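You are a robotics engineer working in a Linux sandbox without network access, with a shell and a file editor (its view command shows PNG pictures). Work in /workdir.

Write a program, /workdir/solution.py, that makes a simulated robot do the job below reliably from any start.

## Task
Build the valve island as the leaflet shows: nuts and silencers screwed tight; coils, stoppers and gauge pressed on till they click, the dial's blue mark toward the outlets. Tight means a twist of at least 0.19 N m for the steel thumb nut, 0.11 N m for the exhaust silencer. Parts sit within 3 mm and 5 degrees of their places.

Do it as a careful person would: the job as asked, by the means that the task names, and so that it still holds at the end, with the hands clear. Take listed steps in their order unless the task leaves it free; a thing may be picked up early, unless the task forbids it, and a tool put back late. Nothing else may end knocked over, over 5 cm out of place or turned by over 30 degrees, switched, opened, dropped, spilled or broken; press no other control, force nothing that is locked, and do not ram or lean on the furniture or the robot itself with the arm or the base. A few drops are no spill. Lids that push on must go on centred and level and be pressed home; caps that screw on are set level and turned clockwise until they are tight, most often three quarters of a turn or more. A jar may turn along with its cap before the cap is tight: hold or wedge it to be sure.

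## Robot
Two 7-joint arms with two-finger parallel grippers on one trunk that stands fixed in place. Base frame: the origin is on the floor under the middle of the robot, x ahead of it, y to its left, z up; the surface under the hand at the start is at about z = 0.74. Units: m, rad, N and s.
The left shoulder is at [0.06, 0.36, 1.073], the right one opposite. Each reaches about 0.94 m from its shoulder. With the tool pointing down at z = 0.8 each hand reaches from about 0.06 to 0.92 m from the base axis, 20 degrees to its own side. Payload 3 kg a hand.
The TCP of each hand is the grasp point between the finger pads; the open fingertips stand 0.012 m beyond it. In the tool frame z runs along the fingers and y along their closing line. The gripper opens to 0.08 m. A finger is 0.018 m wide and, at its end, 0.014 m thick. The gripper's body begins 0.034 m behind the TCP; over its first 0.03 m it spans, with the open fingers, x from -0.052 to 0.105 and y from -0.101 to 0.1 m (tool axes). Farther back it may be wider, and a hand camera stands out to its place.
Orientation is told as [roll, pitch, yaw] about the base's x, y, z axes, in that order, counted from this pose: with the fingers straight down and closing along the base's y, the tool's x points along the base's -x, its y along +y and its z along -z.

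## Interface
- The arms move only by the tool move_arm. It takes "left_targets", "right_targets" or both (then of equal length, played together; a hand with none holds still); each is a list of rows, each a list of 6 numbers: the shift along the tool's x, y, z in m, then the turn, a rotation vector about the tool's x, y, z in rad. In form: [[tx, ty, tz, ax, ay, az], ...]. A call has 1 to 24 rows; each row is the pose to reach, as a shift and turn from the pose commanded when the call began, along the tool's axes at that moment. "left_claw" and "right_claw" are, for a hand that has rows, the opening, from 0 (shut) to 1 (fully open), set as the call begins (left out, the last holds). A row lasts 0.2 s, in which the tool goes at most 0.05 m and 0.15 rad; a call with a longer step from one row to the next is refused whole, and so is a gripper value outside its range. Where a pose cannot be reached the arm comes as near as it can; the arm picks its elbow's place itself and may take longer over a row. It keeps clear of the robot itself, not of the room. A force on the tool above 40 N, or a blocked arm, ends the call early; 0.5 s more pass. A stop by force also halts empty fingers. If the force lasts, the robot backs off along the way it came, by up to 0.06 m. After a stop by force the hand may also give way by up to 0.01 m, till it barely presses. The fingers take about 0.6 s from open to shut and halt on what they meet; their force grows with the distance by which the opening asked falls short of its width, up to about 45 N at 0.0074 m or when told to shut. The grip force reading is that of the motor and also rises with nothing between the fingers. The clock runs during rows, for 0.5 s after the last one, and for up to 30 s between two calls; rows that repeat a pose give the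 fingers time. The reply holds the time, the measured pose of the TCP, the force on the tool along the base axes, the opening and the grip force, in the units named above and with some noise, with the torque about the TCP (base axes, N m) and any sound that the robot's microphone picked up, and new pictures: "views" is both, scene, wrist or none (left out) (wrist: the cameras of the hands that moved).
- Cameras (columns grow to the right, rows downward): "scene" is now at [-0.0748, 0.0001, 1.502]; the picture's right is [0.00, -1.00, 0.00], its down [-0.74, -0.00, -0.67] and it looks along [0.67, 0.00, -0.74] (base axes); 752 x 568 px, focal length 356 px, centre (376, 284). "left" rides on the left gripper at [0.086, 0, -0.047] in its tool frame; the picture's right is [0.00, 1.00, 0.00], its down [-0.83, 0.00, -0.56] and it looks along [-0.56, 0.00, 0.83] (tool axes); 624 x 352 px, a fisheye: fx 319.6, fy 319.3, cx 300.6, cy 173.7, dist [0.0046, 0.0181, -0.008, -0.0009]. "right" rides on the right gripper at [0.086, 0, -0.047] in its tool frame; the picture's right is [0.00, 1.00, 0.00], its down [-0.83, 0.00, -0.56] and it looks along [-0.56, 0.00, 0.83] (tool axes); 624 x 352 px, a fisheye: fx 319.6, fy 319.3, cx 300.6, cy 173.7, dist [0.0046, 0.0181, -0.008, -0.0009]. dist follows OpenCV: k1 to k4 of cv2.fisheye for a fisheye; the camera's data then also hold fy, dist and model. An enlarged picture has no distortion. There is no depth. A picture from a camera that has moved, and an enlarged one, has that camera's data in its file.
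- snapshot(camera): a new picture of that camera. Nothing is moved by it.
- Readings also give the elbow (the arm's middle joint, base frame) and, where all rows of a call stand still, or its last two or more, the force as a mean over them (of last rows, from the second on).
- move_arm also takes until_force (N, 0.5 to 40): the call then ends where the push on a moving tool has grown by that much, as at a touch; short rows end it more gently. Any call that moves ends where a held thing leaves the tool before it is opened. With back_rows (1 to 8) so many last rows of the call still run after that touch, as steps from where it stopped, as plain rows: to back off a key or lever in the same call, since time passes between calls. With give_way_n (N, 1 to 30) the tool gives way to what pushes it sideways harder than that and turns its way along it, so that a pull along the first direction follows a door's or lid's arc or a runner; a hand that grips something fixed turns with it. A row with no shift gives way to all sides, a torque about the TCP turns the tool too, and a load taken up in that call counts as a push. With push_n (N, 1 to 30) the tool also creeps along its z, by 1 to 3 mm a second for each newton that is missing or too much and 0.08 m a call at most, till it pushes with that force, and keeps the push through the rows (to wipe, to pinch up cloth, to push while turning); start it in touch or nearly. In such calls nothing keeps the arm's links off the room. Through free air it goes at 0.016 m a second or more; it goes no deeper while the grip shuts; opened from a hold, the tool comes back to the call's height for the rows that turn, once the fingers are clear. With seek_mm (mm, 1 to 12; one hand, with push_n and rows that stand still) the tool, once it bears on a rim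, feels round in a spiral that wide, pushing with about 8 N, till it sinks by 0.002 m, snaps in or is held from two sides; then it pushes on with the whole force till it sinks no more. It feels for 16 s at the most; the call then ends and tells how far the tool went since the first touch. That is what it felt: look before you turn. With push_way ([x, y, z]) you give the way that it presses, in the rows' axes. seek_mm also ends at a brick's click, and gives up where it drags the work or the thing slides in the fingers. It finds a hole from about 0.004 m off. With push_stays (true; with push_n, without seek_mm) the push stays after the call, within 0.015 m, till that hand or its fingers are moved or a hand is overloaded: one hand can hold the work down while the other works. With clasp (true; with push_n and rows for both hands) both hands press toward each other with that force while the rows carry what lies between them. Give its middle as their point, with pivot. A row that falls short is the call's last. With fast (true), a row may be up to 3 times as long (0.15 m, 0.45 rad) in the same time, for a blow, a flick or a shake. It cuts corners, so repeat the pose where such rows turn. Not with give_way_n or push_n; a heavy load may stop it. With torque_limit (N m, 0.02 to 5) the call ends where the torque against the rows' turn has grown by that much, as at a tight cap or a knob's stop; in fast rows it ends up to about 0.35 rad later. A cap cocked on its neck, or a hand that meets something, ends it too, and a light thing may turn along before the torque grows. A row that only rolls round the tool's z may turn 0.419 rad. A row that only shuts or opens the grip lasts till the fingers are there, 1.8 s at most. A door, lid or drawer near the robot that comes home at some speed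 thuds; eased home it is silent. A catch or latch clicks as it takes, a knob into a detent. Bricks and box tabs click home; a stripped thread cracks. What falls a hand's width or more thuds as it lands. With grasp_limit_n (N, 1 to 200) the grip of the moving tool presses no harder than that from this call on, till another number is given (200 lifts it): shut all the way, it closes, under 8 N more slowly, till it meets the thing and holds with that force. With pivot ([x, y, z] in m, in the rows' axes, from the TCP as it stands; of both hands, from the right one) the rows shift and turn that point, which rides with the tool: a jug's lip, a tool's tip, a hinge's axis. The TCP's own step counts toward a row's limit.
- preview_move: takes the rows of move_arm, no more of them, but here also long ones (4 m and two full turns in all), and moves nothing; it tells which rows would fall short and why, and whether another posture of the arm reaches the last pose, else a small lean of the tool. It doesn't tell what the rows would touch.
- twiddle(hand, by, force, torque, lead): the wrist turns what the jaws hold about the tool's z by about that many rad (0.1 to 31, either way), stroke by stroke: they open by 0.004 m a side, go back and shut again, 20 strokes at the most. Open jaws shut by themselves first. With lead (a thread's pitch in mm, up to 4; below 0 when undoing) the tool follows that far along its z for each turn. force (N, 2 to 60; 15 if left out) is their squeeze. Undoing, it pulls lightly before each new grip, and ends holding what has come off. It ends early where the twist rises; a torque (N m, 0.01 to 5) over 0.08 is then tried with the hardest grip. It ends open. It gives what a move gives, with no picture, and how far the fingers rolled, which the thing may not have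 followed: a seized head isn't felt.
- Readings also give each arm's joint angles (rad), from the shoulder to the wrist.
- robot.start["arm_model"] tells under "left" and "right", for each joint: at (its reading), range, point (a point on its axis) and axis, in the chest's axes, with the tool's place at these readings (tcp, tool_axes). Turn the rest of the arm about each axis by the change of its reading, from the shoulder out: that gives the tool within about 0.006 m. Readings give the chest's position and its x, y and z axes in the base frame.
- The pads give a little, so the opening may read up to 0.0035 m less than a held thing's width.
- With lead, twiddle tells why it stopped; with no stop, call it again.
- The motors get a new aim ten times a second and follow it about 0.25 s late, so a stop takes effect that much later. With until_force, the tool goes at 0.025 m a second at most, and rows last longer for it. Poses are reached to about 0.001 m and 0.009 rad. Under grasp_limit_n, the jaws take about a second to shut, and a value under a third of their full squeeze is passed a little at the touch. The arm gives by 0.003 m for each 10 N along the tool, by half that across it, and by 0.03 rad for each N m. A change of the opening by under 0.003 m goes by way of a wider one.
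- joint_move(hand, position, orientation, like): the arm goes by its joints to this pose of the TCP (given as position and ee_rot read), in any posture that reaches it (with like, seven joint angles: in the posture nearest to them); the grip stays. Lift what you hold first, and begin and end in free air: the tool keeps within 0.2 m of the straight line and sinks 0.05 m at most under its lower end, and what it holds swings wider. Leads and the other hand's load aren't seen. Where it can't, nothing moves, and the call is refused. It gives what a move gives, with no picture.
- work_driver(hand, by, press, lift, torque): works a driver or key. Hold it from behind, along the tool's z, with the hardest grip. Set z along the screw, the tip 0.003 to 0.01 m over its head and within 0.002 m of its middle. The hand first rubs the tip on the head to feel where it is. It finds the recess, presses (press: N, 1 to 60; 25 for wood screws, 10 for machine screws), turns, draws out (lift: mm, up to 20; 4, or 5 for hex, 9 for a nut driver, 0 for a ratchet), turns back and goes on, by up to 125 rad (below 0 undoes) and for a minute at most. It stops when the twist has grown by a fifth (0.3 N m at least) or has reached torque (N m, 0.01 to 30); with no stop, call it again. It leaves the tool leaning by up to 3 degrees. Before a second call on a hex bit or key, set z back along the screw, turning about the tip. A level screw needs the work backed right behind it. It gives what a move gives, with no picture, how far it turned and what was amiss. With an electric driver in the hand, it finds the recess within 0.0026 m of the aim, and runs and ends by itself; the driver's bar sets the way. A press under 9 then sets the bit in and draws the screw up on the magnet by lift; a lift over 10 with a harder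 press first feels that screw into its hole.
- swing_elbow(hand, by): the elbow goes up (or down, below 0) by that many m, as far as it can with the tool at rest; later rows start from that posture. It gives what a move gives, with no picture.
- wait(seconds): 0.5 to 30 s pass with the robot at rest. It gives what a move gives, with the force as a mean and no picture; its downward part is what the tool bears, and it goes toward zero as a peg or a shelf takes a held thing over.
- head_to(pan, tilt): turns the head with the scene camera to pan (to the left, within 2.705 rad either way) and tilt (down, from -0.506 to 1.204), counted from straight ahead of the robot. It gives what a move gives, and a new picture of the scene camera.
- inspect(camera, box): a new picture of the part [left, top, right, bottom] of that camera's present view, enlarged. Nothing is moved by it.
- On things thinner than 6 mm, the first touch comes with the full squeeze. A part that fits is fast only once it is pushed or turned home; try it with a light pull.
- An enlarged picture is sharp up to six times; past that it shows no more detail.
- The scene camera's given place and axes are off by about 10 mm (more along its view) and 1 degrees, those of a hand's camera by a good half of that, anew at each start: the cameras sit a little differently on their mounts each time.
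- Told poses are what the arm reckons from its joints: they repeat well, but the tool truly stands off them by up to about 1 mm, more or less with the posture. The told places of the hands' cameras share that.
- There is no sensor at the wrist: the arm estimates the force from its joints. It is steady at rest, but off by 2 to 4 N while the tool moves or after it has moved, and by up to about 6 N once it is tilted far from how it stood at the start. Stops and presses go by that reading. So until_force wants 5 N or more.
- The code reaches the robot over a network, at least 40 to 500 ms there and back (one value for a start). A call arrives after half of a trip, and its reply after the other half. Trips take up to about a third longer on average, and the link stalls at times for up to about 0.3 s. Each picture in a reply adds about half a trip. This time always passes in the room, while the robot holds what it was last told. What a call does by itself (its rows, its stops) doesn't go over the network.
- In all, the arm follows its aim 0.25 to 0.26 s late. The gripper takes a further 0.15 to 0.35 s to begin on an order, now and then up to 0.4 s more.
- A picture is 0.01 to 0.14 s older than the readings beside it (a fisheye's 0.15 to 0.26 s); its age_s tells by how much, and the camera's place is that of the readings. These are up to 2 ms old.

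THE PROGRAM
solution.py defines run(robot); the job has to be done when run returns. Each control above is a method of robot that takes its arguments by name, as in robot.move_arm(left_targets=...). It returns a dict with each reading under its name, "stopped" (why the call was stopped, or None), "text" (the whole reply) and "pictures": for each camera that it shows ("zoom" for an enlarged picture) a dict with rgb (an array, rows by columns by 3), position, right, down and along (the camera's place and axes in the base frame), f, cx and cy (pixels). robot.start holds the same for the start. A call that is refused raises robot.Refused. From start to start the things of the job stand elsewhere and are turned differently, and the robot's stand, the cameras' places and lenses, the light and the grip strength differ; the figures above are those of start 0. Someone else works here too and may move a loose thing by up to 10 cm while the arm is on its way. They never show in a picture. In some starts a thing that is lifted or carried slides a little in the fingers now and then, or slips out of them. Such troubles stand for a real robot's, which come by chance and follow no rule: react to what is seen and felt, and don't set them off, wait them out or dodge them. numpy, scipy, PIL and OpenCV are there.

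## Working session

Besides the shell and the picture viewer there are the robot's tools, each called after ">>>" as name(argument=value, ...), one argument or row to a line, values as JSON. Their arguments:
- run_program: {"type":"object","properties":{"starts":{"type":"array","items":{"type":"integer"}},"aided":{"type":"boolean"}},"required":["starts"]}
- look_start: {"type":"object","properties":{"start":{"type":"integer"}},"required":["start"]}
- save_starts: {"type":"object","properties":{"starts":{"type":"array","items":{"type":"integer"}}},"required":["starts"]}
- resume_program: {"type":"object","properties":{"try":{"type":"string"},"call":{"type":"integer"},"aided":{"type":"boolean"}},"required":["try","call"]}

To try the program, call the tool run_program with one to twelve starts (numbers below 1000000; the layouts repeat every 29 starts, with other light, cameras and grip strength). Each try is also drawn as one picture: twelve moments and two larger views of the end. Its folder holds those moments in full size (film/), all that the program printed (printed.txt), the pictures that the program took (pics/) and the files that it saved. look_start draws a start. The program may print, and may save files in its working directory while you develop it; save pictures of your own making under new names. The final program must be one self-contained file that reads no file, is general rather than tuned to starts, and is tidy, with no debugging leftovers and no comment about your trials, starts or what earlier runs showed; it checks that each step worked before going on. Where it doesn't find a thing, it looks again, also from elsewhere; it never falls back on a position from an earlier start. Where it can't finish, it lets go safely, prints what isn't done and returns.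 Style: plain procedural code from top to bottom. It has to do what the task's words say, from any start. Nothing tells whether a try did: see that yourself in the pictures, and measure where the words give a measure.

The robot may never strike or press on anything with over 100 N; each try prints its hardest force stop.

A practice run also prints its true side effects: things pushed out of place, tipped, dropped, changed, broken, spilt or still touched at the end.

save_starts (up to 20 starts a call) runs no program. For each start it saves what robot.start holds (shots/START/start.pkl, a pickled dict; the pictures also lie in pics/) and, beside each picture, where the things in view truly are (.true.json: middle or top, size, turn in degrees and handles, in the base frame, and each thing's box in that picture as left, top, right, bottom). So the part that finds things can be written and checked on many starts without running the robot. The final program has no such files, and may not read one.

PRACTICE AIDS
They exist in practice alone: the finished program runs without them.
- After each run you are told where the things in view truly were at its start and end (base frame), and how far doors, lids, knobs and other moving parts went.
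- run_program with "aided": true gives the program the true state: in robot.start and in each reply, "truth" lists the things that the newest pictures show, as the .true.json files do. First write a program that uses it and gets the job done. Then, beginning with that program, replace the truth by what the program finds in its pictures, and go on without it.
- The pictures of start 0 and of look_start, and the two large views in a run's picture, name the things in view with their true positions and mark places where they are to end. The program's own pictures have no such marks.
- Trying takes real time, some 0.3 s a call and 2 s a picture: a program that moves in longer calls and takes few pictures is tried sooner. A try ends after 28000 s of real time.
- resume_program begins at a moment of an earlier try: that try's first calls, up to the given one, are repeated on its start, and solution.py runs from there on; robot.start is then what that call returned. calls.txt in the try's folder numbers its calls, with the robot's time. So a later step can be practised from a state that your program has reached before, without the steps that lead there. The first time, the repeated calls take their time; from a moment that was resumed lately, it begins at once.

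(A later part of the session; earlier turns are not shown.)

```bash
cd /workdir; ls; wc -l src/*; cat lg.py
```

```text
base0.py
build.py
cal004.npy
cal1.pkl
col.pkl
dat.py
dev
ed.py
fake.py
lay.py
lg.py
lib.py
meas1.py
meas2.py
meas3.py
mont.py
par.sh
pics
runs
shots
solution.py
src
start0
t1.py
t10.py
t11.py
t12.py
t13.py
t14.py
t15.py
t16.py
t17.py
t18.py
t19.py
t2.py
t20.py
t21.py
t22.py
t23.py
t24.py
t25.py
t26.py
t27.py
t28.py
t29.py
t3.py
t30.py
t4.py
t5.py
t6.py
t7.py
t8.py
t9.py
v
vw.py
   125 src/a_base.py
   226 src/b_models.py
   508 src/c_vision.py
   342 src/d_arm.py
   194 src/e_look.py
   267 src/f_plan.py
   268 src/g_act.py
   180 src/h_job.py
  2110 total
import sys,re,glob
# python3 lg.py RUN from_step to_step [regex to keep] [width]
r=sorted(glob.glob('/workdir/runs/'+sys.argv[1]))[0]; a,b=int(sys.argv[2]),int(sys.argv[3]); keep=sys.argv[4] if len(sys.argv)>4 else '.'; W=int(sys.argv[5]) if len(sys.argv)>5 else 140
step=-1
for l in open(r+'/log.txt'):
    m=re.search(r'===== (\d+)',l)
    if m: step=int(m.group(1))
    l=re.sub(r'"\w+ joints allow[^"]*",? ?','',l); l=re.sub(r' \d+s r\d+ c\d+\]',']',l) if not m else l
    l=re.sub(r'stopped in row \d+ \(\w+ hand\): the |on the tool changed by as much as was asked|grew by the amount asked[^\']*|move_arm','',l); l=re.sub(r' +',' ',l).strip()
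    if l.endswith('> []'): continue
    if a<=step<=b and (m or re.search(keep,l)): print(l[:W])
```

```bash
cd /workdir; cat src/a_base.py src/d_arm.py
```

```text
"""Build the valve island: valves, clamp bar, nuts, silencers, coils, stoppers, gauge.

Every thing on the bench has a small solid model, which is matched to the
pictures first by its colours and then by its edges. The same models give a
height map that keeps the hands clear. A part that cannot be taken from above
by a hand that also reaches its seat is first stood up on a free spot.

Poses are 4 x 4 matrices in the base frame; lengths are in metres, except in
the model tables, which are in millimetres.
"""
from dataclasses import dataclass
from types import SimpleNamespace

import cv2
import numpy as np
from scipy.optimize import least_squares
from scipy.spatial.transform import Rotation

MM = 0.001
DEG = np.pi / 180
MM_DEG = np.repeat([MM, DEG], 3)
TABLE = 0.74
HANDS = ("left", "right")
UP = np.array([0.0, 0.0, 1.0])

# What is known during a run: the robot, its readings, the cameras and the things.
S = SimpleNamespace()


class Trouble(Exception):
    """A step did not work; the text tells what was seen or felt."""


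@dataclass(eq=False)
class Thing:
    """Something on the bench. Its pose is None while it is not found; a fitted part has a seat on the manifold."""
    kind: str
    pose: np.ndarray = None
    seat: np.ndarray = None


def log(*words): pass  # DEV
# ---------------------------------------------------------------- geometry

def frame(position=(0, 0, 0), rotation=np.eye(3)):
    """Pose, or array of poses, from positions and rotation matrices."""
    position, rotation = np.asarray(position, float), np.asarray(rotation, float)
    pose = np.zeros(np.broadcast_shapes(position.shape[:-1], rotation.shape[:-2]) + (4, 4))
    pose[..., :3, :3], pose[..., :3, 3], pose[..., 3, 3] = rotation, position, 1
    return pose


def shift(x=0.0, y=0.0, z=0.0):
    return frame(np.stack(np.broadcast_arrays(x, y, z), -1))


def turn(x=0.0, y=0.0, z=0.0):
    """Pure rotation by the rotation vector (x, y, z)."""
    vector = np.stack(np.broadcast_arrays(x, y, z), -1).astype(float)
    matrices = Rotation.from_rotvec(vector.reshape(-1, 3)).as_matrix()
    return frame(rotation=matrices.reshape(vector.shape + (3,)))


def twist(six):
    """Pose from a shift and a rotation vector."""
    six = np.moveaxis(np.asarray(six, float), -1, 0)
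    return shift(*six[:3]) @ turn(*six[3:])


def untwist(pose):
    turns = Rotation.from_matrix(pose[..., :3, :3].reshape(-1, 3, 3)).as_rotvec()
    return np.concatenate([pose[..., :3, 3], turns.reshape(pose.shape[:-2] + (3,))], -1)


def inverse(pose):
    back = np.swapaxes(pose[..., :3, :3], -1, -2)
    return frame(-(back @ pose[..., :3, 3:])[..., 0], back)


def moved(pose, points):
    """Points (n, 3) as carried by a pose or by each of an array of poses."""
    return points @ np.swapaxes(pose[..., :3, :3], -1, -2) + pose[..., None, :3, 3]


def length(vectors):
    return np.linalg.norm(vectors, axis=-1)


def unit(vectors):
    return vectors / np.maximum(length(vectors), 1e-12)[..., None]


def tilt(pose):
    """Angle between a pose's z axis and the vertical."""
    return np.arccos(np.clip(pose[..., 2, 2], -1, 1))


def heading(pose):
    return np.arctan2(pose[..., 1, 0], pose[..., 0, 0])


def wrapped(angle):
    return (angle + np.pi) % (2 * np.pi) - np.pi


def blend(start, end, share):
    """Poses on the straight way from start to end."""
    return start @ twist(np.multiply.outer(share, untwist(inverse(start) @ end)))


def grid(*axes):
    return [a.ravel() for a in np.meshgrid(*axes, indexing="ij")]


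def circle(count):
    return np.arange(count) * 2 * np.pi / count


def cells(low, high, spacing):
    """Middles of equal cells, no wider than spacing, that fill low..high."""
    count = max(1, int(np.ceil((high - low) / spacing)))
    return low + (np.arange(count) + 0.5) * (high - low) / count


DOWN = turn(y=np.pi)
# ---------------------------------------------------------------- arm kinematics

PARKED = {"left": shift(0.36, 0.52, 1.06) @ DOWN, "right": shift(0.37, -0.43, 1.06) @ DOWN}


def other_hand(hand):
    return HANDS[hand == "left"]


def arm_frames(hand, joints):
    """Tool poses, joint axes and joint places for joint angles (n, 7)."""
    model = S.arm_model[hand]
    rotation = np.tile(np.eye(3), (len(joints), 1, 1))
    offset = np.tile(S.chest, (len(joints), 1))
    axes, places = [], []
    for axis, point, angle in zip(model.axis, model.point, (joints - model.at).T):
        axes.append(rotation @ axis)
        places.append(rotation @ point + offset)
        cross = np.cross(np.eye(3), axis)
        angle = angle[:, None, None]
        rotation = rotation @ (np.eye(3) + np.sin(angle) * cross + (1 - np.cos(angle)) * (cross @ cross))
        offset = places[-1] - rotation @ point
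    tool = frame(rotation @ model.tcp + offset, rotation @ model.tool_axes.T)
    return tool, np.stack(axes, 1), np.stack(places, 1)


def joint_room(hand):
    """Usable joint ranges: short of the stops and of the fully stretched elbow."""
    low, high = S.arm_model[hand].range.T + np.array([[0.1], [-0.1]])
    low[3] = 0.53
    return low, high


def solve_from(hand, goals, joints):
    """Damped least-squares inverse kinematics from given first guesses."""
    low, high = joint_room(hand)
    joints = np.clip(joints, low, high)
    busy = np.arange(len(goals))
    reached = np.zeros(len(goals), bool)
    for step in range(45):
        now = joints[busy]
        tool, axes, places = arm_frames(hand, now)
        miss = goals[busy, :3, 3] - tool[:, :3, 3]
        skew = untwist(goals[busy] @ inverse(tool))[:, 3:]
        error = np.concatenate([miss, 0.3 * skew], 1)
        reached[busy] = length(error) < 0.4 * MM
        jacobian = np.concatenate([np.cross(axes, tool[:, None, :3, 3] - places), 0.3 * axes], 2)
        relax = np.maximum(low + 0.35 - now, 0) - np.maximum(now - high + 0.35, 0)
        relax[:, 2] -= 0.15 * now[:, 2]
        relax *= step < 15
        error -= (relax[:, None] @ jacobian)[:, 0]
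        jacobian *= np.where((now <= low) | (now >= high), 0.3, 1)[..., None]
        square = np.swapaxes(jacobian, 1, 2) @ jacobian + 1e-4 * np.eye(6)
        change = (jacobian @ np.linalg.solve(square, error[..., None]))[..., 0] + relax
        change *= np.minimum(1, 0.5 / np.maximum(abs(change).max(1), 1e-9))[:, None]
        go_on = ~reached[busy] | (step < 12)
        joints[busy[go_on]] = np.clip(now + change, low, high)[go_on]
        busy = busy[go_on]
        if not len(busy):
            break
    return joints, reached


def posture_cost(hand, joints):
    """Near zero for an easy posture; grows near the stops and with a swung elbow."""
    low, high = joint_room(hand)
    near_stop = np.maximum(0, 0.4 - np.minimum(joints - low, high - joints)) / 0.4
    return (near_stop ** 2).sum(1) + 0.5 * joints[:, 2] ** 2 + 0.1 * joints[:, 4] ** 2


def postures(hand, goals):
    """Joint angles for each goal and their cost, which is infinite out of reach."""
    model = S.arm_model[hand]
    best, cost = np.tile(model.at, (len(goals), 1)), np.full(len(goals), np.inf)
    away = goals[:, :3, 3] - shoulder(hand)
    wrist = length(away - 0.207 * goals[:, :3, 2])
    guess = np.tile([0, 0.5, 0, 1.7, 0, 0.9, 0], (len(goals), 1))
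    guess[:, 0] = np.arctan2(away[:, 1], away[:, 0]) * model.axis[0, 2]
    tool, axes, _ = arm_frames(hand, guess)
    roll = (untwist(goals @ inverse(tool))[:, 3:] * axes[:, 6]).sum(1)
    middle = model.range[6].mean()
    roll = wrapped(roll - middle)
    for swing, other_way in ((0, 0), (0, 1), (0.9, 0), (-0.9, 0)):
        todo = np.flatnonzero((cost > 1) & (wrist < 0.81) & ((abs(roll) > 2.2) | (not other_way)))
        if not len(todo):
            continue
        guess[:, 6] = middle + roll - other_way * 2 * np.pi * np.sign(roll)
        guess[:, 2], guess[:, 4] = swing, -swing
        joints, reached = solve_from(hand, goals[todo], guess[todo])
        new = np.where(reached & arm_is_clear(hand, joints), posture_cost(hand, joints), np.inf)
        better = new < cost[todo]
        best[todo[better]], cost[todo[better]] = joints[better], new[better]
    return best, cost


# ---------------------------------------------------------------- keeping clear

MAP_CORNER = np.array([0.1, -1.0])
MAP_SIZE = (1200, 2000)
MARGINS = (1, 2, 4, 7, 12)


def map_cell(points):
    """Flat index of the 1 mm map cell under each point."""
    row = np.clip(((points[..., 0] - MAP_CORNER[0]) / MM).astype(int), 0, MAP_SIZE[0] - 1)
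    column = np.clip(((points[..., 1] - MAP_CORNER[1]) / MM).astype(int), 0, MAP_SIZE[1] - 1)
    return row * MAP_SIZE[1] + column


def height_map(things):
    heights = np.full(MAP_SIZE, TABLE, np.float32)
    for thing in things:
        if thing.pose is not None:
            points = moved(thing.pose, shape(thing.kind).skin)
            np.maximum.at(heights.reshape(-1), map_cell(points), points[:, 2].astype(np.float32))
    return cv2.morphologyEx(heights, cv2.MORPH_CLOSE, np.ones((3, 3), np.uint8))


def bench_middle():
    return (S.mats[0].pose[:2, 3] + S.mats[1].pose[:2, 3]) / 2


def shoulder(hand):
    return S.chest + S.arm_model[hand].point[0]


def chart(without=()):
    """Make the height map of the bench, and copies of it widened by each margin."""
    heights = height_map([t for t in S.things if t not in without])
    if S.leaflet.pose is not None:
        back, right = ((bench_middle() + WALLS - MAP_CORNER) / MM).astype(int)
        heights[back:], heights[:, :max(right, 0)] = 2.0, 2.0
    S.heights = heights.reshape(-1)
    S.widened = [cv2.dilate(heights, cv2.getStructuringElement(cv2.MORPH_ELLIPSE, (2 * m + 1,) * 2)).reshape(-1)
                 for m in MARGINS]
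    S.roomy = cv2.dilate(heights, np.ones((41, 41), np.uint8)).reshape(-1)


def box_points(x, y, z, spacing):
    """Points on the faces, edges and corners of a box given in millimetres."""
    axes = [np.linspace(a, b, max(2, int(np.ceil((b - a) / spacing)) + 1)) for a, b in (x, y, z)]
    points = np.stack(grid(*axes), 1)
    outer = ((points == points.min(0)) | (points == points.max(0))).any(1)
    return points[outer] * MM


def hand_points(opening, closing):
    """Outline of the hand, with all that the fingers sweep between two openings."""
    outer, inner = opening / 2 / MM, closing / 2 / MM
    finger = np.vstack([box_points((-9, 9), (inner, outer + 15), (-9, 11.5), 6),
                        box_points((-10, 10), (outer + 12, outer + 21), (-18, -17), 7),
                        box_points((-11, 11), (outer + 12, outer + 27), (-27, -25), 7)])
    return np.vstack([finger, finger * [1, -1, 1]] + [box_points(*box) for box in HAND_BODY])


def clearance(poses, points):
    """The widest margin (mm) that points carried by each pose keep sideways; 0 if none."""
    margin = np.zeros(len(poses))
    for first in range(0, len(poses), 200):
        world = moved(poses[first:first + 200].astype(np.float32), points.astype(np.float32))
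        cell = map_cell(world)
        for width, heights in zip(MARGINS, S.widened):
            margin[first:first + 200][(world[..., 2] - heights[cell]).min(1) > 0.7 * MM] = width
    return margin


def arm_is_clear(hand, joints):
    """Whether wrist and forearm stay off the bench, the things on it and the other, parked hand."""
    tool, axes, places = arm_frames(hand, joints)
    wrist, elbow = places[:, 5], places[:, 3]
    middles = np.stack([wrist + 0.06 * axes[:, 5], wrist - 0.06 * axes[:, 5], places[:, 6],
                        wrist + 0.3 * (elbow - wrist), wrist + 0.6 * (elbow - wrist), elbow], 1)
    ball = unit(np.array([d for d in zip(*grid([-1, 0, 1], [-1, 0, 1], [-1, 0])) if any(d)], float))
    points = (middles[:, :, None] + 0.06 * ball).reshape(len(joints), -1, 3)
    own = np.concatenate([middles, moved(tool, np.outer([-0.06], UP))], 1)
    parked = moved(PARKED[other_hand(hand)], np.outer([-0.04, -0.2], UP))
    apart = length(own[:, :, None] - parked).min((1, 2)) > 0.3
    return apart & (points[..., 2] > S.roomy[map_cell(points)]).all(1)


# ---------------------------------------------------------------- moving

def note(reply):
    """Keep the readings of a reply."""
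    for hand in HANDS:
        angles = Rotation.from_euler("xyz", reply[hand + "_ee_rot"]).as_matrix()
        S.tool[hand] = frame(reply[hand + "_position"], angles) @ DOWN
        S.joints[hand] = np.array(reply[hand + "_joint angles"])
        S.width[hand] = reply[hand + "_width"]
        if S.held[hand]:
            S.held[hand].part.pose = S.tool[hand] @ S.held[hand].pose
    S.heard += [line for line in reply["text"].splitlines() if line.startswith("heard")]
    return reply


def play(hand, poses, opening=None, **options):
    """One call of move_arm through these tool poses. Tracks the commanded pose, which a stop leaves on the way."""
    way = np.concatenate([S.aim[hand][None], poses])
    options[hand + "_targets"] = untwist(inverse(way[0]) @ poses).tolist()
    if opening is not None:
        options[hand + "_claw"] = float(np.clip(opening / 0.08, 0, 1))
    reply = note(S.robot.move_arm(**options))
    aim, stop = poses[-1], reply["stopped"] or ""
    if stop:
        passed = blend(way[:-1], way[1:], np.linspace(0, 1, 41)).reshape(-1, 4, 4)
        aim = passed[np.argmin(length(untwist(inverse(passed) @ S.tool[hand]) / MM_DEG))]
    S.aim[hand] = S.tool[hand] if "push_n" in options or "measured" in stop or off_goal(hand, aim) else aim
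    held = S.held[hand]
    if held and (S.width[hand] < 4 * MM or "left the tool" in stop):
        S.held[hand] = None
        raise Trouble(f"the {held.part.kind} has left the fingers")
    return reply


def trim(hand):
    """In free air, count the tool's standing error toward the commanded pose, so that later moves make up for it."""
    error = untwist(inverse(S.aim[hand]) @ S.tool[hand]).reshape(2, 3)
    gain = np.maximum(0.3, 1 - np.array([0.5 * MM, 0.3 * DEG]) / np.maximum(length(error), 1e-9))
    S.aim[hand] = S.aim[hand] @ twist((error * gain[:, None]).ravel())


def rows_along(way, speed):
    """Rows along a way of poses, shorter near the bench, and for each the index of the pose that it has passed."""
    steps = untwist(inverse(way[:-1]) @ way[1:])
    speed = np.minimum(speed, np.interp(way[1:, 2, 3] - TABLE, [0.08, 0.16], [0.018, 0.046]))
    effort = np.r_[0, np.cumsum(np.maximum(length(steps[:, :3]) / speed, length(steps[:, 3:]) / 0.14) + 1e-9)]
    marks = np.interp(np.linspace(0, effort[-1], int(effort[-1]) + 2)[1:], effort, np.arange(len(way)))
    passed = np.minimum(marks.astype(int), len(steps) - 1)
    return way[passed] @ twist(steps[passed] * (marks - passed)[:, None]), passed


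def follow(hand, way, speed=0.046, opening=None, **options):
    """Go along a way of poses and come to rest at its end."""
    while True:
        poses, passed = rows_along(np.concatenate([S.aim[hand][None], way]), speed)
        if len(poses) <= 21:
            return play(hand, np.concatenate([poses, poses[-1:]]), opening, **options)
        reply = play(hand, poses[:20], opening, **options)
        if reply["stopped"] or "out of reach" in reply["text"]:
            return reply
        way = way[passed[19]:]


def off_goal(hand, goal):
    off = untwist(inverse(goal) @ S.tool[hand])
    return length(off[:3]) > 3 * MM or length(off[3:]) > 0.03


def glide(hand, goal, speed=0.046):
    """Straight move through free air; on the way down it ends at a touch."""
    options = {"until_force": 14} if goal[2, 3] < S.aim[hand][2, 3] else {}
    for _ in range(2):
        stop = follow(hand, goal[None], speed, **options)["stopped"]
        if stop:
            raise Trouble(f"the {hand} hand was stopped on its way ({stop})")
        if not off_goal(hand, goal):
            return trim(hand)
        log("off goal", untwist(inverse(goal) @ S.tool[hand]) / MM_DEG)  # DEV
    raise Trouble(f"the {hand} hand did not arrive")


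def touch(hand, goal, force=6.0):
    """Slow straight move that ends at a touch. Tells whether it did."""
    return bool(follow(hand, goal[None], 4 * MM, until_force=force)["stopped"])


def set_fingers(hand, opening, force=None, rows=1):
    options = {} if force is None else {"grasp_limit_n": force}
    return play(hand, np.tile(S.aim[hand], (rows, 1, 1)), opening, **options)


def free_way(hand, goal, joints, points):
    """A way to the goal: straight for the joints, and arched as high as it must be."""
    share = np.linspace(0, 1, 61)[1:]
    way = arm_frames(hand, S.joints[hand] + np.outer(share, joints - S.joints[hand]))[0]
    way = way @ blend(np.eye(4), inverse(way[-1]) @ goal, share)
    inward = unit((shoulder(hand) - way[:, :3, 3]) * [1, 1, 0])
    arch = np.minimum(1, np.minimum(share, 1 - share) / 0.15)[:, None]
    best, most = way, -1
    for rise, pull in ((0, 0), (0.03, 0.01), (0.03, 0.06), (0.07, 0.03), (0.07, 0.12), (0.13, 0.1), (0.1, 0.2)):
        arched = frame(arch * (rise * UP + pull * inward)) @ way
        margins = clearance(shift(z=-10 * MM) @ arched, points)
        worth = np.sort(margins)[:12].sum()
        if worth > most:
            best, most = arched, worth
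        if margins.min() >= min(MARGINS[-1], max(margins[[0, -1]].min(), 1)):
            return arched
    return best


def lead(hand, goal, joints, opening=None):
    """Lead the tool, and what it holds, clear of everything to a pose in free air."""
    held = S.held[hand]
    chart(without=[held.part] if held else [])
    points = hand_points(max(S.width[hand], opening or 0), S.width[hand])
    if held:
        points = np.vstack([points, moved(held.pose, shape(held.part.kind).points)])
    stop = follow(hand, free_way(hand, goal, joints, points), opening=opening)["stopped"]
    if stop:
        raise Trouble(f"the {hand} hand was stopped on its way ({stop})")


def raised(hand, pose, joints):
    """A pose well above the bench near this one, and its joints."""
    inward = unit((shoulder(hand) - pose[:3, 3]) * [1, 1, 0])
    poses = frame(max(TABLE + 0.21 - pose[2, 3], 0) * UP + np.outer([0, 0.04, 0.08, 0.12, -0.06], inward)) @ pose
    found, reached = solve_from(hand, poses, np.tile(joints, (len(poses), 1)))
    return poses[np.argmax(reached)], found[np.argmax(reached)]


def change_posture(hand, goal, joints):
    """Go by the joints, high above the bench, to over the goal."""
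    lead(hand, *raised(hand, S.aim[hand], S.joints[hand]))
    goal, joints = raised(hand, goal, joints)
    angles = Rotation.from_matrix((goal @ DOWN)[:3, :3]).as_euler("xyz")
    try:
        note(S.robot.joint_move(hand=hand, position=goal[:3, 3].tolist(), orientation=angles.tolist(),
                                like=joints.tolist()))
        S.aim[hand] = S.tool[hand] if off_goal(hand, goal) else goal
    except S.robot.Refused as refusal:
        print(f"The {hand} arm keeps its posture: {refusal}")


def travel(hand, goal, joints, opening=None):
    """Take the hand to a pose in free air. Led out of a twisted posture by its tool, an arm may drop its elbow."""
    if goal is not PARKED[hand]:
        park(other_hand(hand))
    twisted = abs(np.array([S.joints[hand], joints])[:, [2, 4]]).max() > 0.9 and length(S.joints[hand] - joints) > 1.5
    if not twisted:
        lead(hand, goal, joints, opening)
    if twisted or off_goal(hand, goal) or abs(S.joints[hand] - joints).max() > 0.8:
        log("posture", twisted, S.joints[hand], joints)  # DEV
        change_posture(hand, goal, joints)
        lead(hand, goal, joints, opening)
    if off_goal(hand, goal):
        raise Trouble(f"the {hand} hand did not arrive")
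    trim(hand)


def park(hand):
    if off_goal(hand, PARKED[hand]):
        travel(hand, PARKED[hand], postures(hand, PARKED[hand][None])[0][0])
```

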